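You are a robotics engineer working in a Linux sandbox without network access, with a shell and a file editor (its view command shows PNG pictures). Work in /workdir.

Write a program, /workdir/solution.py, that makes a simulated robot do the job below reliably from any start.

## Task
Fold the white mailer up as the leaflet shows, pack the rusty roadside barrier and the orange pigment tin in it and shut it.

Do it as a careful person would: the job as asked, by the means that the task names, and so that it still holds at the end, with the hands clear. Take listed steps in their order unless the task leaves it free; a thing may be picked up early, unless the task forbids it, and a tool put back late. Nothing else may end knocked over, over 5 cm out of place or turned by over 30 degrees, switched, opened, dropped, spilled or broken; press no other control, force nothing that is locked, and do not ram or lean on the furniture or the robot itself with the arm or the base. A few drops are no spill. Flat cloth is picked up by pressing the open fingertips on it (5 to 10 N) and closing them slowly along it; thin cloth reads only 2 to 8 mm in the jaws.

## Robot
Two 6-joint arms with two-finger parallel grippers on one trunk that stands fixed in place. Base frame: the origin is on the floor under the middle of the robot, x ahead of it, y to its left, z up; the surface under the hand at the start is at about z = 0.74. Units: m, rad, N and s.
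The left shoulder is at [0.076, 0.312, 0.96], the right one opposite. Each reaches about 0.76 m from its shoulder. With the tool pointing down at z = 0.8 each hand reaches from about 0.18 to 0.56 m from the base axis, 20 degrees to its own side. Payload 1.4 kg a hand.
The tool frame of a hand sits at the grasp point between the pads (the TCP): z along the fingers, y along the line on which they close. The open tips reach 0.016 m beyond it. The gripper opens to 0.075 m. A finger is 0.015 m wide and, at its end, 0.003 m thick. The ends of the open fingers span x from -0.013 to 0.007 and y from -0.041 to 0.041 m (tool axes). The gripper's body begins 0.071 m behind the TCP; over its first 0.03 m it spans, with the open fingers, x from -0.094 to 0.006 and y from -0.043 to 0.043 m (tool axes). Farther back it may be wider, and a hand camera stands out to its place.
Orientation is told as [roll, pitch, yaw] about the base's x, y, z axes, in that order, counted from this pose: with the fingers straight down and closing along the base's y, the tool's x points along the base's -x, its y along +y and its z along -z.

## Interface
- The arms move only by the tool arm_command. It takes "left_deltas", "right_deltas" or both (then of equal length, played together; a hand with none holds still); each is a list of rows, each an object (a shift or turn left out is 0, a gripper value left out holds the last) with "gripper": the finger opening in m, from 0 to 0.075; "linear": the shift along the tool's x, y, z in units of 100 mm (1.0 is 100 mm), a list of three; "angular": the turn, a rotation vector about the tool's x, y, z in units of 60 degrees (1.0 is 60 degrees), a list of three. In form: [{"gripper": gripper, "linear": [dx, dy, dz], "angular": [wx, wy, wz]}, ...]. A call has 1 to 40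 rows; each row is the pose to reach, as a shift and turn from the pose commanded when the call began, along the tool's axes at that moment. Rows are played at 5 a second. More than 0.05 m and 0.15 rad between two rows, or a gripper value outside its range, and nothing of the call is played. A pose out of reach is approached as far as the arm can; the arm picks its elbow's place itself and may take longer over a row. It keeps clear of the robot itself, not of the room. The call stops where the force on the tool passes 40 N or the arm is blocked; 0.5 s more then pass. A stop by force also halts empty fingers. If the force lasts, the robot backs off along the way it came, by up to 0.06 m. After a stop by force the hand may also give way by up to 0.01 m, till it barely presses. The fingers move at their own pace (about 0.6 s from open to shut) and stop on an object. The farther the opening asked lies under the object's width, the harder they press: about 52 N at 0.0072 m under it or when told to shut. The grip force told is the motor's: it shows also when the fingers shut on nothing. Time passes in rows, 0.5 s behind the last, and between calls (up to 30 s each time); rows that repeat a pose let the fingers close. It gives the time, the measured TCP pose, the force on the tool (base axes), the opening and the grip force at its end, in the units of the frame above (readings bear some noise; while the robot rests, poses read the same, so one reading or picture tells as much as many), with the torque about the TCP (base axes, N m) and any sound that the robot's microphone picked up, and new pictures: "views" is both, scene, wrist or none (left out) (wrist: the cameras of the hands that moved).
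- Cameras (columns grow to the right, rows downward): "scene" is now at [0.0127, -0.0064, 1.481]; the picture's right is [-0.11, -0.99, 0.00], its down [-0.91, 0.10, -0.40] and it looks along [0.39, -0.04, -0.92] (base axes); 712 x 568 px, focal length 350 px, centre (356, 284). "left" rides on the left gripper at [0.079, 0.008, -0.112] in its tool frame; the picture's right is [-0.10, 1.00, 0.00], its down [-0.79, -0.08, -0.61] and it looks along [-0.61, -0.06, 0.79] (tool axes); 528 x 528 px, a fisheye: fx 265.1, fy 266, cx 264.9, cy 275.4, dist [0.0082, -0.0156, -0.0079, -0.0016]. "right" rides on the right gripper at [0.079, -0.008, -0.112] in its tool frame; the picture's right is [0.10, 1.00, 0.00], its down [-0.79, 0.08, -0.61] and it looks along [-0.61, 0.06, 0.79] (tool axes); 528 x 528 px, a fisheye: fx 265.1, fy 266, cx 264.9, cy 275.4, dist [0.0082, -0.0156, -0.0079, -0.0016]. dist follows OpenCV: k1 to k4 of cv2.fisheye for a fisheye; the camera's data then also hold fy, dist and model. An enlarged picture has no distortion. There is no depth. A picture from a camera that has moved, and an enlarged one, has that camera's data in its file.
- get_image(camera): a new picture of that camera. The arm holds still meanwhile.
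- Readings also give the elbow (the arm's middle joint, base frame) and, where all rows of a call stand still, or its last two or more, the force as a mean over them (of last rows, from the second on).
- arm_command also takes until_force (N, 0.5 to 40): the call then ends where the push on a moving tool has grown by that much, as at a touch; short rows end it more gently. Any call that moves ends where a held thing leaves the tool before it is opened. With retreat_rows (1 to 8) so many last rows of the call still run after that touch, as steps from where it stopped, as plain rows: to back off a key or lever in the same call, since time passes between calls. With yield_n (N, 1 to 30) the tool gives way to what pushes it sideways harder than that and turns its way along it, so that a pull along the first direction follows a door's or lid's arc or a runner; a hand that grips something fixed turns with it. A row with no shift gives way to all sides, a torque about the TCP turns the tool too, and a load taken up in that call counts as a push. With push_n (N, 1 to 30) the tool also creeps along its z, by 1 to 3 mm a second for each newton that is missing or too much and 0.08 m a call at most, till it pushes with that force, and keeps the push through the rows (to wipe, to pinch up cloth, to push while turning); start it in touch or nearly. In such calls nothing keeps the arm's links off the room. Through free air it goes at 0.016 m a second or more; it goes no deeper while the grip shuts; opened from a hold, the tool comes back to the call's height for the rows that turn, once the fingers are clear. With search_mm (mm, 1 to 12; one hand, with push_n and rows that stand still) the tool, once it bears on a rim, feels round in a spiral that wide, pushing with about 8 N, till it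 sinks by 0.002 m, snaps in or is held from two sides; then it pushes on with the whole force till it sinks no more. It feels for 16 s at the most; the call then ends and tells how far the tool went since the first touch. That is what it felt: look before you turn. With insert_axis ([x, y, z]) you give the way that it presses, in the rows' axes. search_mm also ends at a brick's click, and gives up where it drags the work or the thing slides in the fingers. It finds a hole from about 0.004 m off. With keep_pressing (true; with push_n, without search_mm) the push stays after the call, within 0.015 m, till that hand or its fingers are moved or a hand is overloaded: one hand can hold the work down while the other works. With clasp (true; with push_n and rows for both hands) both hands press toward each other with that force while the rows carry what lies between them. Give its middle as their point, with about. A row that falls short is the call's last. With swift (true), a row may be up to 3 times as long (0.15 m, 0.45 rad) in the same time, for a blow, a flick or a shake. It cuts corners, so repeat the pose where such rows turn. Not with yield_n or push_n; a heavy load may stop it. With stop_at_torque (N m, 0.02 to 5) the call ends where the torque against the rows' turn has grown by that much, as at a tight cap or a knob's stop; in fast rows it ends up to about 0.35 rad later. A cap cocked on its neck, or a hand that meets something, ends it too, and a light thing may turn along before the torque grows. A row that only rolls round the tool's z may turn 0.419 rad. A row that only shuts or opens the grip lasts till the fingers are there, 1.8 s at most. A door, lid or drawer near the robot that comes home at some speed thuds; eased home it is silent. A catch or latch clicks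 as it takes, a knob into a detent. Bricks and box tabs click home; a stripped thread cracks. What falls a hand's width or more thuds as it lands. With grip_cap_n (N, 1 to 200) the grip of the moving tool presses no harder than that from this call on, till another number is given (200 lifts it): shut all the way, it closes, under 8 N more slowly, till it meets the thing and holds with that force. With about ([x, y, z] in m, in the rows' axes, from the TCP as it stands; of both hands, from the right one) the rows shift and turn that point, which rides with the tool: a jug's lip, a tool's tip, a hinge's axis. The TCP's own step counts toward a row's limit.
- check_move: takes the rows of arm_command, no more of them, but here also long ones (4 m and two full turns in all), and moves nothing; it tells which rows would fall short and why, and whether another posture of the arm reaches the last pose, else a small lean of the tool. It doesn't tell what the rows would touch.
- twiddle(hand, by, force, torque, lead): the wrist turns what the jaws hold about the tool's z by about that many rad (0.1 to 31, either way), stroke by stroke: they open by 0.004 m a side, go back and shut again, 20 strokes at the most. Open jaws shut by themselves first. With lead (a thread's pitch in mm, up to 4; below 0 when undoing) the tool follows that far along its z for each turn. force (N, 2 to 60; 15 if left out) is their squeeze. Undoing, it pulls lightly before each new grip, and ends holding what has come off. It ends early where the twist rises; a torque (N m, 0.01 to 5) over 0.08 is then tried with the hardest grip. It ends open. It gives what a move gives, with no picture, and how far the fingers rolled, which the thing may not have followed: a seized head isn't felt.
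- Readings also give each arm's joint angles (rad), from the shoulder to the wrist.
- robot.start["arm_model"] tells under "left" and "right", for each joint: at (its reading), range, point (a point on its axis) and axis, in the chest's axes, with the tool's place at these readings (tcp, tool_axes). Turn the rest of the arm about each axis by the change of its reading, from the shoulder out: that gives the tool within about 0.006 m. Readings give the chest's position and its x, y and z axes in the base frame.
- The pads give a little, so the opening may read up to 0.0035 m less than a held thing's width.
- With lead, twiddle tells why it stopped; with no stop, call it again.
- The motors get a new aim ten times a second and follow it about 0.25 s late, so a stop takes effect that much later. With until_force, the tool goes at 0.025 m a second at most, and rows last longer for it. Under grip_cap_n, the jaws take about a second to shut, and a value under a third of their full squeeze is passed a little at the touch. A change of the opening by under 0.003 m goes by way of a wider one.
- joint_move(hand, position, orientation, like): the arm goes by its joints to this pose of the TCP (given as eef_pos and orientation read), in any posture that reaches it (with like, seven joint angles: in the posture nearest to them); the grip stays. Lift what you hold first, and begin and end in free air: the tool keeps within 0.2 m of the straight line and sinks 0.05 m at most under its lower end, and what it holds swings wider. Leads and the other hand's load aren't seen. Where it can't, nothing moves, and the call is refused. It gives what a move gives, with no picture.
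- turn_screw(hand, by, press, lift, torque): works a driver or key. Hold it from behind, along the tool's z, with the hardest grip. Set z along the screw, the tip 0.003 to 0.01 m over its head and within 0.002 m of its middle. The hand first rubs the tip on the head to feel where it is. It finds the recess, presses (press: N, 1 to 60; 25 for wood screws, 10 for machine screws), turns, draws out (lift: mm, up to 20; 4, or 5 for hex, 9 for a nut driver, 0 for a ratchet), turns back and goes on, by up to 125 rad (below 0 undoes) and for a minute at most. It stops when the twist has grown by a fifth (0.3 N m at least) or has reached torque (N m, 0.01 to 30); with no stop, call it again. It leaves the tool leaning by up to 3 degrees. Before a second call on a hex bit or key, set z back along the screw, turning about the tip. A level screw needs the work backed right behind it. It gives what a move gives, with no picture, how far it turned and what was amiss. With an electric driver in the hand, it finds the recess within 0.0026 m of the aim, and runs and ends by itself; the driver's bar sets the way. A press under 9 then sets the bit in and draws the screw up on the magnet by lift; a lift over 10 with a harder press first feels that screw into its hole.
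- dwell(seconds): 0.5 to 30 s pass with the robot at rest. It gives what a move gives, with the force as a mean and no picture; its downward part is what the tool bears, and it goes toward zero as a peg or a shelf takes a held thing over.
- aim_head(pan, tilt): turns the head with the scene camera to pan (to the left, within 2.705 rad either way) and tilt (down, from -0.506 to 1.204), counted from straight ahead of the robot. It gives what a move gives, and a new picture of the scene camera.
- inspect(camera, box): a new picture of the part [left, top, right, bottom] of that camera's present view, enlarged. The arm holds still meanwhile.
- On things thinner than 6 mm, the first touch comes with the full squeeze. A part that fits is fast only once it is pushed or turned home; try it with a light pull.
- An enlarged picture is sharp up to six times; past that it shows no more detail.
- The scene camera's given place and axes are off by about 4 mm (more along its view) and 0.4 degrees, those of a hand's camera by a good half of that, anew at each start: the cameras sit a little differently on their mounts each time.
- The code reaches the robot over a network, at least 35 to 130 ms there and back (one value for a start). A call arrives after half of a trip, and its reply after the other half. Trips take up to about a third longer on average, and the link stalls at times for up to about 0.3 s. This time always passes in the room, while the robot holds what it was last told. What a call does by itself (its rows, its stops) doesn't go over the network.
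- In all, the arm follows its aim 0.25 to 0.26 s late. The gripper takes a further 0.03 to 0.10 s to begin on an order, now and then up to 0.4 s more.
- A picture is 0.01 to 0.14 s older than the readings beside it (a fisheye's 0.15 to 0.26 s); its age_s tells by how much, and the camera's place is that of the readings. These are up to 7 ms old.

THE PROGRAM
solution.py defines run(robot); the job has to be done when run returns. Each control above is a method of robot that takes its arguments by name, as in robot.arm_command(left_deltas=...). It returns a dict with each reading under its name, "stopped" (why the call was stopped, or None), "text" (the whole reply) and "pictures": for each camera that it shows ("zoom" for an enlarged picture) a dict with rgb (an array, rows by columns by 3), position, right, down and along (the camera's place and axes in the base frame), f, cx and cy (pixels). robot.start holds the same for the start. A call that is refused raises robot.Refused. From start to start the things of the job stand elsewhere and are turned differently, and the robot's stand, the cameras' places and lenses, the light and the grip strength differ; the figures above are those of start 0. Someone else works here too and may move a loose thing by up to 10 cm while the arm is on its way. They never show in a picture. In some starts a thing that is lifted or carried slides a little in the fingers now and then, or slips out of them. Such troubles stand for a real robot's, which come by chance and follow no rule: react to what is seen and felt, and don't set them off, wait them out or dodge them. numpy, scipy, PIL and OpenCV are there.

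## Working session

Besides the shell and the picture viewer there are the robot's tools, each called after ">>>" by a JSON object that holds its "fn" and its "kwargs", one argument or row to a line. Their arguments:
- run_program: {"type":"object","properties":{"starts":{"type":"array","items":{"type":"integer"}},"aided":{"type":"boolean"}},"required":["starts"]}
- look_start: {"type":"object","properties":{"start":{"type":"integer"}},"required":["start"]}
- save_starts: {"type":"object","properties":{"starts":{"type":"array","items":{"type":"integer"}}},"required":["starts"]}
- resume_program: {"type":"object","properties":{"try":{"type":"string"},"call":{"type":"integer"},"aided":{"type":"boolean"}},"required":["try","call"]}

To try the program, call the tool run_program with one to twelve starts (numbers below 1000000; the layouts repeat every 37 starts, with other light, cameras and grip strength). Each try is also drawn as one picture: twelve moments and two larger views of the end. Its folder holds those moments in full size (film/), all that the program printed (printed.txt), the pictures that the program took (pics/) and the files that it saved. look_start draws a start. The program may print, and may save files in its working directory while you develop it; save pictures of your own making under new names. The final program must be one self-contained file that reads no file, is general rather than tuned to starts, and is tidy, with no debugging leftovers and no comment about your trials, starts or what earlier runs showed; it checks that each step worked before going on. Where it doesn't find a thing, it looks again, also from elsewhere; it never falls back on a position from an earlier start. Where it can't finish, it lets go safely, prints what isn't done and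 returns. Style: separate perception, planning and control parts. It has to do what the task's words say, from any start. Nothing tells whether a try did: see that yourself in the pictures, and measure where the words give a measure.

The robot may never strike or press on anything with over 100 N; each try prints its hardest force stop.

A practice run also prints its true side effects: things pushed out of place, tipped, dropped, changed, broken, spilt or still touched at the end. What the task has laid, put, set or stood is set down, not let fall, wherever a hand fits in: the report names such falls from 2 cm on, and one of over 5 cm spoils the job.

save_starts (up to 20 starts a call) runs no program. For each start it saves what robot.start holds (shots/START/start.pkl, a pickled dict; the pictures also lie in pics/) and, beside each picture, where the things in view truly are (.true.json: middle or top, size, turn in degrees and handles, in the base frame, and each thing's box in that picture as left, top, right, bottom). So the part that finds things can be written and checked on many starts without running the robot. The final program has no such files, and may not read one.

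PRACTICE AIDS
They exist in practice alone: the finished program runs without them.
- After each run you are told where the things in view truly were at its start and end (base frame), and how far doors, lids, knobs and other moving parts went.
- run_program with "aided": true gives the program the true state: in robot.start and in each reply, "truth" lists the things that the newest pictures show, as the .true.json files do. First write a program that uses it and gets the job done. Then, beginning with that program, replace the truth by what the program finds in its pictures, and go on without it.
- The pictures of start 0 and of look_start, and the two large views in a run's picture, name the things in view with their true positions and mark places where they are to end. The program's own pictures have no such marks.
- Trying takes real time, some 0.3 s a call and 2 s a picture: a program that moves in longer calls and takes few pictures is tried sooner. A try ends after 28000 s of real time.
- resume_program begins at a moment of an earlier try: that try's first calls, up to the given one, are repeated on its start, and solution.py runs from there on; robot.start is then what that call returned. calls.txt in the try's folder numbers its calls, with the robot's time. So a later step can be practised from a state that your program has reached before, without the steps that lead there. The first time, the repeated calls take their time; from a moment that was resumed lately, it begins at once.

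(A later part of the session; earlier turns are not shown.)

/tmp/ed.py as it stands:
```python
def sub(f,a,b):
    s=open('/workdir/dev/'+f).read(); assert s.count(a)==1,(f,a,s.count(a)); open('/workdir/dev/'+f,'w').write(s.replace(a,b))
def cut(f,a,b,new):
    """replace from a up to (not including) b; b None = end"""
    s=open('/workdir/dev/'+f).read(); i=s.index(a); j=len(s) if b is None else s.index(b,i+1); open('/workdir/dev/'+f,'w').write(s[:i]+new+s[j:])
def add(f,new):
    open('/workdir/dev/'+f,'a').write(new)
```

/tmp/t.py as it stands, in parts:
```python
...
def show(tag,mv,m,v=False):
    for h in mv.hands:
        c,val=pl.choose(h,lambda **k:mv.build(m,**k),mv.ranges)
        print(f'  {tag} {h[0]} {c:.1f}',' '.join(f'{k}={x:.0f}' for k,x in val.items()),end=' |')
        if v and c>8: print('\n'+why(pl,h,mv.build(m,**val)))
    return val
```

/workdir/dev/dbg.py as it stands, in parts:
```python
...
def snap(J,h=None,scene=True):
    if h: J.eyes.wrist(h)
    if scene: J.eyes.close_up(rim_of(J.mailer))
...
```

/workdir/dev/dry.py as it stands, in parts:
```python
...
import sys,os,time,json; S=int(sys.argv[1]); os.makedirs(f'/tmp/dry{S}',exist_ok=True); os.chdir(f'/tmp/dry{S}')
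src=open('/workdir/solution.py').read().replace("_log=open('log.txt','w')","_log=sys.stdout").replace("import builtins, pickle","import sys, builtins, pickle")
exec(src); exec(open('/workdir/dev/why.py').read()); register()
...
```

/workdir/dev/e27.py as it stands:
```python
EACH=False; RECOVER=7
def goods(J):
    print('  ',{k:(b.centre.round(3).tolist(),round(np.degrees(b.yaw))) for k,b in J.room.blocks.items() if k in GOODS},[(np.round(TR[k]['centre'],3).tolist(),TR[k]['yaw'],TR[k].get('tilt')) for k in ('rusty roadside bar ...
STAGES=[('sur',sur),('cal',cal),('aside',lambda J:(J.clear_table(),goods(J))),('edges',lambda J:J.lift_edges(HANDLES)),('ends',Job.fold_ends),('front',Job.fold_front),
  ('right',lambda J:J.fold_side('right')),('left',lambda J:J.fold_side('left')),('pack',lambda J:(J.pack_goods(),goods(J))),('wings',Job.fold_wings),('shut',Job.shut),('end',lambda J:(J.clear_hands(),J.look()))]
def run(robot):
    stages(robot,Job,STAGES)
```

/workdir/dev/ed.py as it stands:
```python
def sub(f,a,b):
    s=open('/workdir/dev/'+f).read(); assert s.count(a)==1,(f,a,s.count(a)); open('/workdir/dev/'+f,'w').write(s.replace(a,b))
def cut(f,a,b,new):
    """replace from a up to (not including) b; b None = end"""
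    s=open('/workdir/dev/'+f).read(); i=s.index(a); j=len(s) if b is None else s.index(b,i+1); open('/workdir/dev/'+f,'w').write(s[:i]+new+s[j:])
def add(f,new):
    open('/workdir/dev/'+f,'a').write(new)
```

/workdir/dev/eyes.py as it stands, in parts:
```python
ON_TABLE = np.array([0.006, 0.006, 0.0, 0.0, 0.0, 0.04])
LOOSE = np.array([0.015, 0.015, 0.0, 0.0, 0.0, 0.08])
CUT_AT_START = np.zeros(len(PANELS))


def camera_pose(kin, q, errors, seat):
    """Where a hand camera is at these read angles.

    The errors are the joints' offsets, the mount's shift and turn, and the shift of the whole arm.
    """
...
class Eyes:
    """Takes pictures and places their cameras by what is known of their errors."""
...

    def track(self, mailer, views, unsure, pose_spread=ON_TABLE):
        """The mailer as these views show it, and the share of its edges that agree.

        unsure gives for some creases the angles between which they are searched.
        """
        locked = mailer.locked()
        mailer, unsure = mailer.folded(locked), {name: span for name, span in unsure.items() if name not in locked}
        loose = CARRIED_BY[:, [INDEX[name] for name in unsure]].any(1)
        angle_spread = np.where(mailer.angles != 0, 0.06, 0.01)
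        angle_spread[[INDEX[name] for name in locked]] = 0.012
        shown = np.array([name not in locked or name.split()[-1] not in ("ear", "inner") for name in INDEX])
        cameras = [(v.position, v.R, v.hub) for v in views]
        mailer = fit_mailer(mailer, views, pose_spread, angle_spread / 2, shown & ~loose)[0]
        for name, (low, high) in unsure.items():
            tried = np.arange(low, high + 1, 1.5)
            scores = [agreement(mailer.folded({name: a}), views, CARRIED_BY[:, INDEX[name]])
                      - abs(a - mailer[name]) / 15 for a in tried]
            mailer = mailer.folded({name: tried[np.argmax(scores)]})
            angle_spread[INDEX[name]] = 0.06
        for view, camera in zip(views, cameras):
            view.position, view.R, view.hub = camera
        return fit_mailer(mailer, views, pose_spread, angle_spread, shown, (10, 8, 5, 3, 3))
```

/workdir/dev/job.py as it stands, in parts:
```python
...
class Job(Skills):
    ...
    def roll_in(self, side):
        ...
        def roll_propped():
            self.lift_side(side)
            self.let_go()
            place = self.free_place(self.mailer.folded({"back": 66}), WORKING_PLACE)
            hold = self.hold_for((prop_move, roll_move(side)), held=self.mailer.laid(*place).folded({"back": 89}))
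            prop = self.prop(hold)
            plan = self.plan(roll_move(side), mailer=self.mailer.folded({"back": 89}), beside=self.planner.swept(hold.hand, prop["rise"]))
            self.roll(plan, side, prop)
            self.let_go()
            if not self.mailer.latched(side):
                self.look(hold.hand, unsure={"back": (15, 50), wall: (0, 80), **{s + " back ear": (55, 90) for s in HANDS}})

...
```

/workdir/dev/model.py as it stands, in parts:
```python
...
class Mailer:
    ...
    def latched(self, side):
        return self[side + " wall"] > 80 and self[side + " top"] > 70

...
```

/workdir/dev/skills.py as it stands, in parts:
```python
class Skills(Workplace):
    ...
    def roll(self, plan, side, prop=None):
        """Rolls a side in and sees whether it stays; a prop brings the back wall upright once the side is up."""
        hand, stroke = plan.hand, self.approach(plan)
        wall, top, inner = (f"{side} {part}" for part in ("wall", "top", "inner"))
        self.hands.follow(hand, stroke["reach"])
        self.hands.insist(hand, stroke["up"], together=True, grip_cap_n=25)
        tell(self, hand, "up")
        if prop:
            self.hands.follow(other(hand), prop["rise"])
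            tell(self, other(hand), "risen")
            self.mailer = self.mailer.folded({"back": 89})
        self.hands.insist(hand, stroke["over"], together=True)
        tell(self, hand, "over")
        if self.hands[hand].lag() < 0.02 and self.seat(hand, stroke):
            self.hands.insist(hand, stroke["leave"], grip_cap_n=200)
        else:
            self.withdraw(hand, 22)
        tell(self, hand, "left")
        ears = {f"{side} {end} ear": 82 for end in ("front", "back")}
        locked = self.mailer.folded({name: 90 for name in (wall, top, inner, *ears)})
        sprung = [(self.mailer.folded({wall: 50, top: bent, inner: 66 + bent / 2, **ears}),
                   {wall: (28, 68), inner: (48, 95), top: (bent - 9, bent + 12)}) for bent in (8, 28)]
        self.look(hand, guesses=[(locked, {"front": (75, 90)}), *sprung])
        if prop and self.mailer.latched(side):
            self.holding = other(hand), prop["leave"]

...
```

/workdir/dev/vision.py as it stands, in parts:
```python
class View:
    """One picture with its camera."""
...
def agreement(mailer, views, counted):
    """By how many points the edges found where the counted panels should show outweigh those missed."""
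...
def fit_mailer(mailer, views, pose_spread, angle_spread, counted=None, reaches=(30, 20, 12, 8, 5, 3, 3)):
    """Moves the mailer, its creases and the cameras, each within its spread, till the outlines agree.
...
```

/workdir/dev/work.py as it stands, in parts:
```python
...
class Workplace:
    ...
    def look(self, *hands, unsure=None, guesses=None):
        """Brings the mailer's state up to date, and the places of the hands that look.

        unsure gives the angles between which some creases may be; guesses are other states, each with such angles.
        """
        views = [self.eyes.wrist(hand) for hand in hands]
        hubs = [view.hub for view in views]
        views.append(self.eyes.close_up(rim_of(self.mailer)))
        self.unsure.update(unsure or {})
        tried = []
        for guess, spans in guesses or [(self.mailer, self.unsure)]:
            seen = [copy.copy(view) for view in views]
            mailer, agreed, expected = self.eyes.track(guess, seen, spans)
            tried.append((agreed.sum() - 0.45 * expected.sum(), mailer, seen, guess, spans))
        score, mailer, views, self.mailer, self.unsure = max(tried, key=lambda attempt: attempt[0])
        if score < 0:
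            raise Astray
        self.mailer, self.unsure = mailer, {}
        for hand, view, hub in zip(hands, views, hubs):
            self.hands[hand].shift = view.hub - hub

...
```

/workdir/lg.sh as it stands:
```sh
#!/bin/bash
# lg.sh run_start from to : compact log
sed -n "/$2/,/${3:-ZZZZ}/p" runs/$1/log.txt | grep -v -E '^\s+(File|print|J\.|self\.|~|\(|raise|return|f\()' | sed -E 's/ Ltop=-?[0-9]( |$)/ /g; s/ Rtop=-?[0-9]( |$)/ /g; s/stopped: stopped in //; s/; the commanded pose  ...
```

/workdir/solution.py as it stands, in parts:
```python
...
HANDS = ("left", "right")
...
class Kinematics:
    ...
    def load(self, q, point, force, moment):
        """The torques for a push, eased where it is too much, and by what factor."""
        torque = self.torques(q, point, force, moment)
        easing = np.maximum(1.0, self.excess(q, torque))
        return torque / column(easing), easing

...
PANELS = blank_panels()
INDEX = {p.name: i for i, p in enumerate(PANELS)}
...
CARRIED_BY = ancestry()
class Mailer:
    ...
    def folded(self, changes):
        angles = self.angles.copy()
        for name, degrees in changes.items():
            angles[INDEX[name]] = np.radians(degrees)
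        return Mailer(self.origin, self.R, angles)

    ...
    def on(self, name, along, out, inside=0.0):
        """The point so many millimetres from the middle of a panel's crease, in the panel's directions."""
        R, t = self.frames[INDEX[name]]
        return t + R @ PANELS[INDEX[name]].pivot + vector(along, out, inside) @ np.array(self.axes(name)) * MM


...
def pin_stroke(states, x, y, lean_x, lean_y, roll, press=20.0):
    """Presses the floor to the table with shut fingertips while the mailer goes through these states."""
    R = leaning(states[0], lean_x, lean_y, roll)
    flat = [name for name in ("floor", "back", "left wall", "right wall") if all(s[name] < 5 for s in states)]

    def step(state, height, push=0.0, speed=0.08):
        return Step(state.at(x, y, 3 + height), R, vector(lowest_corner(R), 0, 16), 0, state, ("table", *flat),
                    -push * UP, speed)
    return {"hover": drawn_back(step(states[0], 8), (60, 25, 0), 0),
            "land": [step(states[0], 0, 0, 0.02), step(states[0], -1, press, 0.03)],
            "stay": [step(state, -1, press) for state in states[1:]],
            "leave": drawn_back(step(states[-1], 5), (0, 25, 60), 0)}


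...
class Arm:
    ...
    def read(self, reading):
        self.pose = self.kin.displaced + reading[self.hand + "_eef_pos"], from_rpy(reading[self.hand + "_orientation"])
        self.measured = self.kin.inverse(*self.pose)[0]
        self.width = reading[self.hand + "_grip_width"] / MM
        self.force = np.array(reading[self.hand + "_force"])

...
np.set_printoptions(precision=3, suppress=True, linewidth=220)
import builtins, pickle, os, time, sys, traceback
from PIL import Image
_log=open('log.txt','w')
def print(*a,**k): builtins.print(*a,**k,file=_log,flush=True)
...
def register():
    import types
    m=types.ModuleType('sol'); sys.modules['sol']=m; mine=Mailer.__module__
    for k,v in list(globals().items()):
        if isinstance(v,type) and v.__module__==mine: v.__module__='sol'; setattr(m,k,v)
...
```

```bash
cd /workdir; sed -n '/^def outline_in/,$p' dev/vision.py | head -150
```

```text
def outline_in(view, frames, counted=None):
    """The rims of the white faces that this view shows against something darker."""
    panel, place, along, out, cut = EDGES if counted is None else (v[counted[EDGES[0]]] for v in EDGES)
    R, t = (np.array(v)[panel] for v in zip(*frames))
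    place, along, out = (np.einsum("nij,nj->ni", R, v) for v in (place, along, out))
    place = place + t
    sight = view.position - place
    sight /= np.linalg.norm(sight, axis=1, keepdims=True)
    facing = np.sum(R[:, :, 2] * sight, 1)
    place = place + R[:, :, 2] * np.sign(facing)[:, None] * CARD / 2
    pixel = view.project(place)
    tangent = view.project(place + along * 0.001) - pixel
    normal = tangent[:, ::-1] * [1, -1] / np.maximum(np.linalg.norm(tangent, axis=1, keepdims=True), 1e-9)
    face_width = np.sum((view.project(place + out * 0.001) - pixel) * normal, 1)
    cut_width = np.sum((view.project(place - R[:, :, 2] * np.sign(facing)[:, None] * CARD) - pixel) * normal, 1)
    edge_on = cut & (np.abs(facing) <= 0.1) & (np.sum(sight * out, 1) > 0.3) & (np.abs(cut_width) > 1.5)
    sense = np.sign(np.where(edge_on, cut_width, face_width))
    normal, cut_width = normal * sense[:, None], cut_width * sense
    before, behind = card_along(frames, view.position, place + out * 0.002, panel)
    hidden = card_along(frames, view.position, place - out * 0.002, panel)[0]
    ok = view.sees(pixel) & ~before & ~hidden & (~behind | (cut & (cut_width > 1.0))) & ((np.abs(facing) > 0.1) | edge_on)
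    ok &= (sight @ view.R[:, 2] < -0.3) & (np.linalg.norm(tangent, axis=1) > 0.15)
    return panel[ok], place[ok], pixel[ok], normal[ok]


def find_edges(view, pixel, normal, reach):
    """How far along each normal the picture steps from white to darker or browner, and whether it does."""
    steps = np.arange(-reach - 2, reach + 2.1, 1.0)
    line = pixel[:, None] + normal[:, None] * steps[:, None]
    bright, neutral = np.moveaxis(view.sample(view.tones, line), -1, 0)
    drop = np.maximum((bright[:, :-2] - bright[:, 2:]) / bright.max(1, keepdims=True),
                      0.7 * (neutral[:, :-2] - neutral[:, 2:]))
    drop[~view.sees(line[:, 1:-1] + 2 * normal[:, None]) | ~view.sees(line[:, 1:-1] - 2 * normal[:, None])] = 0
    peak = (drop[:, 1:-1] >= drop[:, :-2]) & (drop[:, 1:-1] >= drop[:, 2:])
    score = np.where(peak, np.minimum(drop[:, 1:-1], 0.22), 0) * np.exp(-0.5 * (steps[2:-2] / reach) ** 2)
    best = score.argmax(1) + 1
    a, b, c = (drop[np.arange(len(best)), best + k] for k in (-1, 0, 1))
    offset = steps[best + 1] + np.clip(0.5 * (a - c) / np.minimum(a - 2 * b + c, -1e-6), -0.5, 0.5)
    return offset, b > 0.08


def agreement(mailer, views, counted):
    """By how many points the edges found where the counted panels should show outweigh those missed."""
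    total = 0.0
    for view in views:
        panel, _, pixel, normal = outline_in(view, mailer.frames, counted)
        if len(panel):
            offset, found = find_edges(view, pixel, normal, 4)
            total += np.sum(found * np.exp(-0.5 * (offset / 2.5) ** 2) - 0.3)
    return total


def fit_mailer(mailer, views, pose_spread, angle_spread, counted=None, reaches=(30, 20, 12, 8, 5, 3, 3)):
    """Moves the mailer, its creases and the cameras, each within its spread, till the outlines agree.

    Gives the mailer, and for each panel how many points of its edges agree and how many should show.
    """
    count = 6 + len(PANELS)
    spread = np.concatenate([pose_spread, angle_spread] + [v.spread for v in views]) + 1e-7
    moved = np.zeros(len(spread))
    for reach in reaches:
        hinges = np.array([R @ p.pivot + t for p, (R, t) in zip(PANELS, mailer.frames)])
        axes = np.array([R @ p.axis for p, (R, t) in zip(PANELS, mailer.frames)])
        rows, offsets, owners, expected = [], [], [], np.zeros(len(PANELS))
        for k, view in enumerate(views):
            panel, place, pixel, normal = outline_in(view, mailer.frames, counted)
            if not len(panel):
                continue
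            expected += np.bincount(panel, minlength=len(PANELS))
            offset, found = find_edges(view, pixel, normal, reach)
            panel, place, pixel, normal, offset = (v[found] for v in (panel, place, pixel, normal, offset))
            pull = np.stack([np.sum((view.project(place + d * 1e-4) - pixel) * normal, 1) for d in np.eye(3)], 1) * 1e4
            J = np.zeros((len(panel), len(spread)))
            J[:, :6] = np.hstack([pull, np.cross(place - mailer.origin, pull)])
            J[:, 6:count] = np.sum(np.cross(axes, place[:, None] - hinges) * pull[:, None], 2) * CARRIED_BY[panel]
            J[:, count + 6 * k:count + 6 * k + 6] = -np.hstack([pull, np.cross(place - view.hub, pull)])
            rows.append(J * spread)
            offsets.append(offset)
            owners.append(panel)
        if not rows:
            return mailer, expected, expected
        J, offset, panel = np.vstack(rows), np.concatenate(offsets), np.concatenate(owners)
        step = np.zeros(len(spread))
        noise = 1.0 + reach / 3
        for scale in reach * np.array([1.0, 0.5, 0.3, 0.2, 0.2]):
            weight = 1 / (1 + ((offset - J @ step) / scale) ** 2) / noise ** 2
            step = np.linalg.solve(J.T @ (J * weight[:, None]) + np.eye(len(spread)), J.T @ (weight * offset) - moved)
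        moved += step
        miss = np.abs(offset - J @ step)
        step = step * spread
        mailer = Mailer(mailer.origin + step[:3], cv2.Rodrigues(step[3:6])[0] @ mailer.R, mailer.angles + step[6:count])
        for k, view in enumerate(views):
            view.nudge(step[count + 6 * k:count + 6 * k + 6])
    return mailer, np.bincount(panel[miss < 1.5], minlength=len(PANELS)), expected


def find_fingertip(view, guess):
    """The pixel of a dark fingertip's end before a bright ground."""
    fine = 6
    grid = np.stack(np.meshgrid(np.arange(-20, 20, 1 / fine), np.arange(-16, 24, 1 / fine)), -1)
    patch = view.sample(view.rgb[..., 0].astype(np.float32), guess + grid)
    level = (np.percentile(patch, 3) + np.median(patch[:10 * fine])) / 2
    labels = cv2.connectedComponents((patch < level).astype(np.uint8))[1]
    if not labels[-1].any():
        return None
    rows, columns = np.nonzero(labels == np.bincount(labels[-1][labels[-1] > 0]).argmax())
    end = rows < rows.min() + 4 * fine
    if rows.min() == 0 or not 10 < end.sum() / fine ** 2 < 36:
        return None
    return guess + [columns[end].mean() / fine - 20, rows.min() / fine - 16]


def mount_error(view, p, R, opening):
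    """How far a hand camera sits from its given place, in tool axes, by where it sees the fingertips."""
    tips = p + np.array([[0.0056, s * (opening / 2 + 0.00185), 0.016] for s in (-1, 1)]) @ R.T
    guess = view.project(tips)
    seen = [find_fingertip(view, g) for g in guess]
    if any(s is None for s in seen):
        return None
    shift = np.zeros(3)
    for _ in range(3):
        now = view.project(tips - R @ shift)
        J = np.stack([(view.project(tips - R @ (shift + d * 1e-4)) - now).ravel() for d in np.eye(3)], 1) * 1e4
        miss = (np.array(seen) - now).ravel()
        shift += np.linalg.lstsq(J, miss, rcond=None)[0]
    return shift - [0, 0, 0.0025] if np.abs(miss).max() < 1.2 and np.linalg.norm(shift) < 0.015 else None
```

View /workdir/runs/064_start4/ov351.jpg

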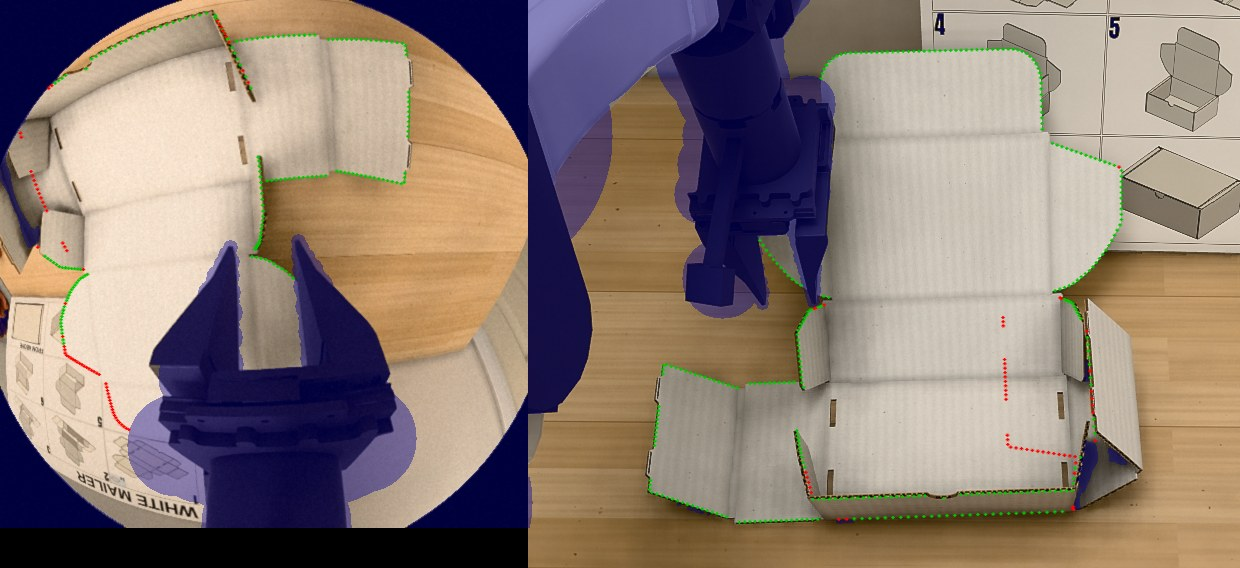

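```bash
cd /workdir; cp solution.py /tmp/old_solution.py; cat > /tmp/p.py <<'EOF'
from ed import *
add('vision.py','''

def search_creases(mailer, views, spans):
    """The mailer with each of these creases at the angle within its span at which the views agree best."""
    names, beam = sorted(spans, key=INDEX.get), [(0.0, mailer)]
    for i, name in enumerate(names):
        carried, later = CARRIED_BY[:, INDEX[name]], CARRIED_BY[:, [INDEX[each] for each in names[i + 1:]]].any(1)
        angles, peaks = np.arange(spans[name][0], spans[name][1] + 1, 1.5), []
        for score, state in beam:
            scores = [score + agreement(state.folded({name: a}), views, carried & ~later) - abs(a - mailer[name]) / 15 for a in angles]
            peaks += [(scores[k], state.folded({name: angles[k]})) for k in range(len(angles)) if scores[k] == max(scores[max(k - 2, 0):k + 3])]
        beam = sorted(peaks, key=lambda peak: -peak[0])[:4 if (carried & later).any() else 1]
    return beam[0][1]
''')
cut('eyes.py','    def track(self',None,'''    def track(self, mailer, views, unsure, pose_spread=ON_TABLE):
        """The mailer as these views show it, and for each panel how many points of its edges agree and should show.

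        unsure gives for some creases the angles between which they are searched; a side that fits badly is searched anew.
        """
        locked, cameras = mailer.locked(), [(v.position, v.R, v.hub) for v in views]
        shown = np.array([name not in locked or name.split()[-1] not in ("ear", "inner") for name in INDEX])
        angle_spread = np.where(mailer.angles != 0, 0.06, 0.01)
        angle_spread[[INDEX[name] for name in (*locked, "left top", "right top")]] = 0.012

        def fit(state, spans, *options):
            for view, camera in zip(views, cameras):
                view.position, view.R, view.hub = camera
            angle_spread[[INDEX[name] for name in spans]] = 0.06
            return fit_mailer(state, views, pose_spread, angle_spread, *options)
        unsure = {name: span for name, span in unsure.items() if name not in locked}
        loose = CARRIED_BY[:, [INDEX[name] for name in unsure]].any(1)
        rough = fit_mailer(mailer.folded(locked), views, pose_spread, angle_spread / 2, shown & ~loose)[0]
        best = fit(search_creases(rough, views, unsure), unsure, shown, CLOSE)
        for wall, inner in ((side + " wall", side + " inner") for side in HANDS):
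            mailer, agreed, expected = best
            side = CARRIED_BY[:, INDEX[wall]]
            if wall not in locked and mailer[wall] > 10 and agreed[side].sum() < 0.62 * expected[side].sum():
                spans = {wall: (0, 66), inner: (25, 95)}
                best = max(best, fit(search_creases(mailer, views, spans), spans, shown, CLOSE), key=merit)
        return best
''')
sub('eyes.py','''CUT_AT_START = np.zeros(len(PANELS))
''','''CUT_AT_START = np.zeros(len(PANELS))
CLOSE = (10, 8, 5, 3, 3)


def merit(fit):
    return fit[1].sum() - 0.45 * fit[2].sum()
''')
sub('work.py','''            mailer, agreed, expected = self.eyes.track(guess, seen, spans)
            tried.append((agreed.sum() - 0.45 * expected.sum(), mailer, seen, guess, spans))
''','''            fit = self.eyes.track(guess, seen, spans)
            tried.append((merit(fit), fit[0], seen, guess, spans))
''')
sub('skills.py','''{wall: (28, 68), inner: (48, 95), top: (bent - 9, bent + 12)}) for bent''','''{wall: (28, 68), inner: (48, 95)}) for bent''')
EOF
PYTHONPATH=dev python3 /tmp/p.py && ./mkd.sh e27; grep -n "class View" -A32 dev/vision.py | head -50
cat > dev/t31.py <<'EOF'
# tracker replay: python3 dev/t31.py solution.py globs...
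import os,sys,glob,json,pickle,time; os.chdir('/tmp')
src=open(sys.argv[1]).read().replace("_log=open('log.txt','w')","_log=sys.stdout").replace("import builtins, pickle","import sys, builtins, pickle")
exec(src); register()
E=Eyes.__new__(Eyes); errs=[]; T=0
for g in sys.argv[2:]:
  for f in sorted(glob.glob(g)):
    m,vs,aa,tr=pickle.load(open(f,'rb'))
    if not any(20<tr.get(s+' wall',0)<80 for s in HANDS) or m.locked(): continue
    views=[]
    for d in vs:
        v=View.__new__(View); v.__dict__.update(d); v.tones=tones_of(v.rgb) if 'tones_of' in globals() else View({'rgb':v.rgb,'position':v.position,'right':v.R[:,0],'down':v.R[:,1],'along':v.R[:,2],'f':1,'cx':0,'cy':0}).tones; views.append(v)
    t=time.process_time(); m2,ag,ex=E.track(m,views,*aa); T+=time.process_time()-t
    s='right' if tr.get('right wall',0)<80 else 'left'; k=[s+' '+p for p in ('wall','top','inner')]; side=CARRIED_BY[:,INDEX[k[0]]]
    if any(x not in tr for x in k): continue
    tm=m2.folded({x:tr[x] for x in k}); e=np.linalg.norm(tm.on(k[2],0,40)-m2.on(k[2],0,40))*1000; errs.append(e)
    if e>4: print(f[-22:],'guess',[round(m[x]) for x in k],'est',[round(m2[x]) for x in k],'true',[round(tr[x]) for x in k],f'{e:.0f}mm {ag[side].sum():.0f}/{ex[side].sum():.0f}',list(aa[0]))
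print(len(errs),'looks; err pct',np.percentile(errs,[50,75,90,100]).round(1),'>6mm:',np.sum(np.array(errs)>6),'cpu/look',T/len(errs))
EOF
(python3 dev/t31.py /tmp/old_solution.py '/workdir/runs/064_start[0489]/look*.pkl' | tail -1) & python3 dev/t31.py /workdir/solution.py '/workdir/runs/064_start[0489]/look*.pkl' | cut -c1-170 | tail -32; wait
```

```text
3:class View:
4-    """One picture with its camera."""
5-
6-    def __init__(self, picture):
7-        self.rgb = np.asarray(picture["rgb"])
8-        self.position = np.array(picture["position"], float)
9-        u, _, vt = np.linalg.svd(np.column_stack([picture[k] for k in ("right", "down", "along")]))
10-        self.R = u @ vt
11-        self.focal = np.array([picture["f"], picture.get("fy", picture["f"])])
12-        self.centre = np.array([picture["cx"], picture["cy"]])
13-        self.dist = picture["dist"] if picture.get("model") == "fisheye" else None
14-        smooth = cv2.GaussianBlur(self.rgb.astype(np.float32), (0, 0), 0.7) + 12
15-        self.tones = np.dstack([smooth[..., 2], np.log(smooth[..., 2] / smooth[..., 0])])
16-        self.blocked = np.zeros(self.rgb.shape[:2], bool)
17-        self.spread = np.r_[[0.004] * 3, [0.007] * 3]
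18-        self.hub = self.position.copy()
19-
20-    def bend(self, angle):
21-        return angle * (1 + sum(k * angle ** (2 * i + 2) for i, k in enumerate(self.dist)))
22-
23-    def project(self, points):
24-        c = (points - self.position) @ self.R
25-        if self.dist is None:
26-            return self.centre + self.focal * c[..., :2] / np.maximum(c[..., 2:], 1e-4)
27-        r = np.maximum(np.linalg.norm(c[..., :2], axis=-1, keepdims=True), 1e-9)
28-        return self.centre + self.focal * c[..., :2] / r * self.bend(np.minimum(np.arctan2(r, c[..., 2:]), 1.45))
29-
30-    def rays(self, pixels):
31-        d = (np.asarray(pixels, float) - self.centre) / self.focal
32-        if self.dist is not None:
33-            r = np.maximum(np.linalg.norm(d, axis=-1, keepdims=True), 1e-9)
34-            table = np.linspace(0, 1.3, 200)
35-            d = d / r * np.tan(np.interp(r, self.bend(table), table))
55 looks; err pct [11.7 26.3 41.5 59.1] >6mm: 30 cpu/look 1.5442271746909093
064_start0/look380.pkl guess [50, 25, 75] est [48, 2, 96] true [50, 7, 68] 15mm 28/56 ['right wall', 'right inner', 'right top']
064_start0/look383.pkl guess [49, 4, 73] est [44, 4, 74] true [49, 7, 68] 7mm 9/20 ['back', 'right wall', 'left back ear', 'right back ear']
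064_start0/look410.pkl guess [49, 22, 74] est [57, 22, 72] true [50, 8, 68] 21mm 2/4 ['back', 'right wall', 'left back ear', 'right back ear']
064_start0/look437.pkl guess [49, 22, 73] est [55, 22, 73] true [50, 8, 68] 20mm 2/5 ['back', 'right wall', 'left back ear', 'right back ear']
064_start0/look464.pkl guess [48, 24, 74] est [58, 24, 75] true [50, 9, 68] 25mm 16/39 ['back', 'right wall', 'left back ear', 'right back ear']
064_start0/look488.pkl guess [50, 25, 75] est [49, 3, 94] true [51, 9, 69] 13mm 35/57 ['right wall', 'right inner', 'right top']
064_start0/look491.pkl guess [49, 23, 74] est [38, 23, 62] true [50, 9, 68] 15mm 6/21 ['back', 'right wall', 'left back ear', 'right back ear']
064_start4/look347.pkl guess [47, 5, 75] est [67, 5, 85] true [49, 8, 68] 34mm 3/22 ['back', 'right wall', 'left back ear', 'right back ear']
064_start4/look415.pkl guess [50, 25, 75] est [48, 1, 96] true [51, 8, 68] 13mm 37/64 ['right wall', 'right inner', 'right top']
064_start4/look418.pkl guess [47, 6, 75] est [47, 6, 72] true [50, 8, 68] 5mm 10/21 ['back', 'right wall', 'left back ear', 'right back ear']
064_start4/look442.pkl guess [50, 25, 75] est [49, 2, 95] true [51, 9, 68] 12mm 36/64 ['right wall', 'right inner', 'right top']
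064_start4/look445.pkl guess [48, 6, 75] est [41, 6, 76] true [50, 9, 68] 12mm 11/22 ['back', 'right wall', 'left back ear', 'right back ear']
064_start8/look374.pkl guess [62, 25, 79] est [47, 25, 79] true [49, 5, 67] 21mm 3/5 ['back', 'right wall', 'left back ear', 'right back ear']
064_start9/look374.pkl guess [48, 24, 107] est [40, 24, 85] true [49, 9, 68] 20mm 3/6 ['back', 'right wall', 'left back ear', 'right back ear']
064_start9/look469.pkl guess [49, 26, 53] est [47, 26, 77] true [50, 9, 68] 17mm 1/3 ['back', 'right wall', 'left back ear', 'right back ear']
55 looks; err pct [ 1.2  6.  18.5 33.6] >6mm: 14 cpu/look 3.6621963339454537
```

```bash
cd /workdir; cat > /tmp/p.py <<'EOF'
from ed import *
sub('eyes.py','if wall not in locked and mailer[wall] > 10 and agreed[side].sum() < 0.62 * expected[side].sum():',
 'if wall not in locked and mailer[wall] > 10 and agreed[side].sum() < 0.7 * expected[side].sum() - 8:')
sub('job.py','unsure={"back": (15, 50), wall: (0, 80), **{s','unsure={"back": (15, 50), **{s')
sub('skills.py','inner: 66 + bent / 2, **ears})','inner: 64 + bent / 2, **ears})')
EOF
PYTHONPATH=dev python3 /tmp/p.py; cat > dev/e28.py <<'EOF'
EOF
sed 's/^EACH=False; RECOVER=7/EACH=False; RECOVER=2/' dev/e27.py > dev/e28.py; cat >> dev/e28.py <<'EOF'
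_roll=Job.roll
def roll2(s,plan,side,prop=None):
    _roll(s,plan,side,prop); assert s.mailer.latched(side),'roll failed'
Job.roll=roll2
_seat=Job.seat
def seat2(s,hand,stroke):
    snap(s); return _seat(s,hand,stroke)
Job.seat=seat2
STAGES=STAGES[:8]
EOF
./mkd.sh e28; echo /workdir/runs/064_start4/cp_ends.pkl > resume.txt
```

```text
(no output)
```

>>> {"fn": "resume_program", "kwargs": {
  "try": "064_start4",
  "call": 255,
  "aided": true
}}

```text
start 4: the program ran to its end; ended at 977 s after 154 calls; force stops 0; side effects: order box left back ear is still touched; picture: runs/065_start4/film.png
truly, at the start (base frame, m): white mailer middle [0.443, 0.219, 0.741], turned -69.0 degrees; rusty roadside barrier middle [0.354, -0.042, 0.752], turned 0.0 degrees; white mailer inside top [0.446, 0.221, 0.743], turned -69.0 degrees; orange pigment tin middle [0.468, -0.136, 0.749], turned 5.0 degrees; green rag middle [0.377, -0.424, 0.761], its own corners [[0.382, -0.364, 0.742], [0.295, -0.399, 0.742], [0.452, -0.403, 0.764], [0.479, -0.412, 0.741]], 24% lying open; white mailer front wall middle [0.355, 0.185, 0.741], turned to 0.0 degrees (shut 90.0, open 0.0); white mailer left front ear middle [0.311, 0.299, 0.741], turned to -0.0 degrees (shut 90.0, open 0.0); white mailer right front ear middle [0.401, 0.071, 0.741], turned to -0.0 degrees (shut 90.0, open 0.0); white mailer left outer wall middle [0.395, 0.341, 0.741], turned to 0.0 degrees (shut 90.0, open 0.0); white mailer right outer wall middle [0.491, 0.097, 0.741], turned to 0.0 degrees (shut 90.0, open 0.0); white mailer left wall top middle [0.381, 0.375, 0.741], turned to 0.0 degrees (shut 90.0, open 0.0); white mailer right wall top middle [0.504, 0.064, 0.741], turned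 to 0.0 degrees (shut 90.0, open 0.0); white mailer left inner wall middle [0.369, 0.407, 0.741], turned to 0.0 degrees (shut 90.0, open 0.0); white mailer back wall middle [0.53, 0.254, 0.741], turned to -0.0 degrees (shut 90.0, open 0.0); white mailer right inner wall middle [0.517, 0.031, 0.741], turned to 0.0 degrees (shut 90.0, open 0.0); white mailer left back ear middle [0.484, 0.367, 0.741], turned to 0.0 degrees (shut 90.0, open 0.0)
truly, at the end (base frame, m): white mailer middle [0.426, 0.07, 0.741], turned -87.0 degrees; rusty roadside barrier middle [0.385, -0.309, 0.752], turned -2.0 degrees; white mailer inside top [0.43, 0.07, 0.743], turned -87.0 degrees; orange pigment tin middle [0.524, -0.285, 0.749], turned 48.0 degrees; white mailer left back ear middle [0.457, 0.166, 0.773], turned to 91.0 degrees (shut 90.0, open 0.0); white mailer right inner wall middle [0.432, -0.048, 0.819], turned to 71.9 degrees (shut 90.0, open 0.0); white mailer left front ear middle [0.382, 0.168, 0.777], turned to 79.5 degrees (shut 90.0, open 0.0); white mailer left outer wall middle [0.42, 0.201, 0.742], turned to 0.2 degrees (shut 90.0, open 0.0); white mailer right front ear middle [0.391, -0.031, 0.777], turned to 79.8 degrees (shut 90.0, open 0.0); white mailer right wall top middle [0.433, -0.071, 0.795], turned to 17.0 degrees (shut 90.0, open 0.0); white mailer left lid wing middle [0.487, 0.184, 0.867], turned to 0.6 degrees (shut 90.0, open 0.0); white mailer right lid wing middle [0.497, -0.038, 0.867], turned to 0.4 degrees (shut 90.0, open 0.0); white mailer left wall top middle [0.418, 0.237, 0.742], turned to 0.3 degrees (shut 90.0, open 0.0); white mailer right outer wall middle [0.432, -0.049, 0.767], turned to 50.6 degrees (shut 90.0, open 0.0);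 white mailer right back ear middle [0.466, -0.025, 0.773], turned to 85.7 degrees (shut 90.0, open 0.0); white mailer back wall middle [0.488, 0.073, 0.774], turned to 88.5 degrees (shut 90.0, open 0.0)
truly, parts that move: white mailer front wall turns from 90 (shut) to 0 (open) degrees: 0 at the start, 0 to 160.7 on the way, 80.6 at the end; white mailer left front ear turns from 90 (shut) to 0 (open) degrees: -0 at the start, -68.4 to 153.2 on the way, 79.5 at the end; white mailer right front ear turns from 90 (shut) to 0 (open) degrees: -0 at the start, -68.4 to 146.4 on the way, 79.8 at the end; white mailer left outer wall turns from 90 (shut) to 0 (open) degrees: 0 at the start, -0.2 to 0.7 on the way, 0.2 at the end; white mailer right outer wall turns from 90 (shut) to 0 (open) degrees: 0 at the start, -0.2 to 90.4 on the way, 50.6 at the end; white mailer left wall top turns from 90 (shut) to 0 (open) degrees: 0 at the start, 0 to 11.4 on the way, 0.3 at the end; white mailer right wall top turns from 90 (shut) to 0 (open) degrees: 0 at the start, -0.8 to 36.9 on the way, 17 at the end; white mailer left inner wall turns from 90 (shut) to 0 (open) degrees: 0 at the start, 0 to 90 on the way, 40.6 at the end
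```

```bash
cd /workdir; W=175 ./lg.sh 065_start4 '>> front' | grep -v '^plan' | tail -62; ls runs/065_start4/pics | tail -8
```

```text
[268] look 764/798 front=49 back=34 Lbe=75 Linner=45 Rbe=74 Rinner=31 @429,78,-83 | true:  433,65,-85
[269] pinned R tip[152, -8, 1] err[0, -4, -1] w=0.0 F[1, 0, 20] | front=49 @433,65,-85
[272] look 486/528 front=49 back=34 Lbe=75 Linner=46 Rbe=75 Rinner=30 @429,75,-83 | true: 433,65,-85
[275] upright L tip[-28, -63, 50] err[-4, 0, 2] w=2.6 F[-5, -5, 1] | front=88 @433,65,-85
[276] pressed L tip[-29, -5, 25] err[-5, -9, 20] w=29.5 F[-1, -4, 24] | front=145 Lfe=-18 Rfe=-18 @439,66,-87
[278] pressed L tip[-28, 4, 25] err[-3, -1, 19] w=29.9 F[-2, -4, 22] | front=149 Lfe=-29 Rfe=-29 @442,66,-88
[280] pressed L tip[-25, 9, 25] err[-1, 4, 20] w=29.0 F[-4, -5, 23] | front=152 Lfe=-37 Rfe=-37 @445,67,-89
[287] look 563/641 front=88 back=34 Lfe=-34 Lbe=75 Linner=45 Rfe=-34 Rbe=74 Rinner=31 @443,76,-87 | true: 445,66,-89
[291] look 488/543 front=88 back=35 Lfe=-34 Lbe=76 Linner=45 Rfe=-34 Rbe=74 Rinner=32 @443,76,-87 | true: Linner=41 445,66,-89
[293] gripped L tip[-5, -61, 34] err[-4, 2, 1] w=2.2 F[-1, -1, 1] | front=88 Lfe=-34 Rfe=-34 @448,66,-89
[294] led L tip[-73, -90, 35] err[-3, 2, 1] w=2.2 F[3, 3, 0] |  @419,133,-91
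[297] look 543/601 front=87 back=34 Lfe=-34 Lbe=75 Linner=45 Rfe=-34 Rbe=74 Rinner=32 @413,143,-89 | true: Linner=41 419,133,-91
[300] look 637/662 front=87 back=34 Lfe=-34 Lbe=75 Linner=45 Rfe=-35 Rbe=74 Rinner=32 @414,144,-89 | true: Linner=41 419,133,-91
[302] gripped L tip[-132, -86, 44] err[-3, 0, 2] w=2.0 F[-1, -2, 2] |  @422,134,-92
[304] led L tip[-98, -15, 45] err[-3, 5, 2] w=2.0 F[2, 5, -2] | front=90 Lfe=88 @419,134,-92
[307] look 703/774 front=90 back=33 Lfe=80 Lbe=75 Linner=46 Rfe=-34 Rbe=74 Rinner=31 @414,145,-90 | true: Linner=41 419,134,-92
[310] look 314/329 front=90 back=33 Lfe=80 Lbe=75 Linner=46 Rfe=-35 Rbe=74 Rinner=31 @414,143,-90 | true:  419,134,-92
[312] gripped L tip[126, -82, 40] err[-3, 4, 2] w=2.2 F[3, 1, 0] | Lfe=80 @421,134,-92
[314] led L tip[94, -17, 42] err[-1, 2, 3] w=2.2 F[-4, -9, 0] | front=88 back=34 Rfe=81 @410,142,-84 z1 tilt1
[317] look 432/466 front=88 back=33 Lfe=78 Lbe=76 Linner=46 Rfe=76 Rbe=75 Rinner=31 @405,152,-82 | true:  410,142,-84
== front call 317 t=761 real=1117
>> right
[320] look 624/681 front=87 back=33 Lfe=79 Lbe=75 Linner=45 Rfe=76 Rbe=74 Rinner=31 @405,153,-82 | true: Linner=41 410,142,-84
[321] pinned L tip[-64, 39, 1] err[-4, -1, -1] w=0.0 F[1, 2, 21] | Rfe=76 @410,142,-84
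[324] look 544/648 front=87 back=32 Lfe=80 Lbe=75 Linner=46 Rfe=75 Rbe=74 Rinner=32 @404,154,-82 | true: Linner=41 410,142,-84
[326] gripped R tip[196, -23, 36] err[3, 3, 5] w=2.2 F[3, 0, -1] | Rinner=47 @411,142,-83
[327] led R tip[153, -24, 93] err[2, 3, 4] w=2.2 F[-3, 4, 2] | front=82 Rwall=42 Rinner=44 @410,142,-84
[330] look 549/610 front=81 back=33 Lfe=79 Lbe=75 Linner=46 Rfe=75 Rbe=75 Rwall=34 Rinner=35 @405,153,-82 | true: Linner=41 410,142,-84
[335] look 650/722 front=81 back=33 Lfe=79 Lbe=75 Linner=45 Rfe=76 Rbe=75 Rwall=34 Rinner=34 @405,154,-82 | true: Linner=41 410,142,-84
[337] gripped L tip[-99, 79, 53] err[-4, 4, 6] w=2.0 F[-2, -3, 1] | Lbe=88 Rwall=35 Rinner=32 @410,147,-83 z4 tilt3
[338] led L tip[-16, 61, 54] err[-7, 7, 7] w=2.2 F[-2, 2, 6] | back=67 Lbe=93 @424,76,-90
[341] look 523/680 front=81 back=66 Lfe=79 Lbe=93 Linner=45 Rfe=75 Rbe=74 Rwall=33 Rinner=33 @421,90,-88 | true: Linner=41 424,76,-90
!! ASTRAY File "solution.py", line 2053, in approach
[349] look 450/459 front=82 back=37 Lfe=79 Lbe=76 Linner=46 Rfe=75 Rbe=74 Rwall=32 Rinner=33 @417,148,-80 | true: Linner=41 423,136,-82
[356] look 619/697 front=81 back=38 Lfe=79 Lbe=76 Linner=46 Rfe=75 Rbe=74 Rwall=32 Rinner=34 @417,147,-80 | true: Linner=41 423,136,-82
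[358] gripped L tip[-99, 69, 44] err[-4, 2, 5] w=2.2 F[-1, -4, 2] | back=36 Lbe=89 Rwall=33 @420,140,-82 z2 tilt1
[359] led L tip[-23, 50, 43] err[-7, 6, 6] w=2.2 F[1, 2, 8] | back=67 Lbe=93 @422,75,-89
[362] look 498/633 front=81 back=65 Lfe=79 Lbe=92 Linner=45 Rfe=75 Rbe=74 Rwall=32 Rinner=32 @420,88,-88 | true: Linner=41 422,75,-89
!! ASTRAY File "solution.py", line 2053, in approach
[372] look 452/459 front=82 back=37 Lfe=79 Lbe=76 Linner=47 Rfe=74 Rbe=74 Rwall=31 Rinner=32 @425,142,-79 | true: Linner=41 431,130,-81
[379] look 452/502 front=81 back=38 Lfe=79 Lbe=77 Linner=47 Rfe=75 Rbe=74 Rwall=31 Rinner=33 @425,140,-79 | true: Linner=41 431,130,-81
[381] gripped L tip[-5, -63, 32] err[-3, 2, 1] w=2.2 F[0, -1, 2] | back=37 Lbe=76 Rwall=32 @434,130,-81
[382] led L tip[59, -78, 33] err[-2, 5, 2] w=2.2 F[3, 3, 1] | front=81 Rwall=27 @430,62,-86
[385] look 406/457 front=80 back=35 Lfe=80 Lbe=77 Linner=47 Rfe=75 Rbe=74 Rwall=27 Rinner=32 @427,73,-84 | true: Linner=41 430,62,-85
[388] look 632/685 front=80 back=35 Lfe=78 Lbe=75 Linner=45 Rfe=75 Rbe=74 Rwall=26 Rinner=33 @428,73,-83 | true: Linner=41 430,62,-85
[390] gripped L tip[-100, 79, 52] err[-4, 3, 5] w=2.0 F[-1, -3, 1] | back=35 Lbe=89 @429,68,-85 z2 tilt2
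[391] led L tip[-98, 46, 53] err[-4, 5, 6] w=2.2 F[1, 5, 8] | back=67 @427,69,-87
[394] look 502/676 front=80 back=66 Lfe=78 Lbe=89 Linner=45 Rfe=75 Rbe=74 Rwall=27 Rinner=32 @424,82,-85 | true: Linner=41 427,69,-87
[396] up R tip[96, 17, 81] err[-5, -1, 3] w=60.5 F[1, -1, 1] | Lbe=91 Rfe=89 Rbe=89 Rwall=88 Rinner=44 @426,69,-87
[397] risen L tip[-90, 29, 45] err[-4, 2, 6] w=2.2 F[0, -3, 15] | back=88 @426,69,-87
[398] over R tip[87, 17, 49] err[-2, 0, 3] w=26.4 F[0, 0, 9] | Rwall=90 Rtop=13 Rinner=130 @426,70,-87
[401] down R tip[87, 18, 24] err[0, 3, 11] w=27.3 F[8, -4, 13] | Rtop=36 Rinner=123 @426,70,-87
[404] narrow R tip[90, 20, 25] err[-5, 4, 12] w=24.2 F[-2, 0, 5] |  @426,70,-87
[407] left R tip[89, -15, 107] err[-1, 2, 2] w=46.2 F[2, 0, -2] | Rfe=80 Rbe=86 Rwall=51 Rtop=17 Rinner=72 @426,70,-87
[409] look 232/340 front=83 back=87 Lfe=78 Lbe=91 Linner=45 Rfe=90 Rbe=90 Rwall=90 Rtop=90 Rinner=90 @422,83,-85 | true: Rfe=80 Rbe=86 Rwall=51 Rtop=17 Rinner=72 426,70,-87
[409] look 311/393 front=80 back=88 Lfe=78 Lbe=91 Linner=45 Rfe=82 Rbe=82 Rwall=48 Rinner=85 @424,82,-85 | true: Rbe=86 Rtop=17 Rinner=72 426,70,-87
[409] look 321/391 front=80 back=88 Lfe=78 Lbe=91 Linner=45 Rfe=82 Rbe=82 Rwall=49 Rtop=28 Rinner=62 @424,82,-85 | true: Rbe=86 Rtop=17 Rinner=72 426,70,-87
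(J))),('wings',Job.fold_wings),('shut',Job.shut),('end',lambda J:(J.clear_hands(),J.look()))]
act()
_roll(s,plan,side,prop); assert s.mailer.latched(side),'roll failed'
AssertionError: roll failed

443_zoom.json
443_zoom.png
449_zoom.json
449_zoom.png
458_right.json
458_right.png
459_zoom.json
459_zoom.png
```

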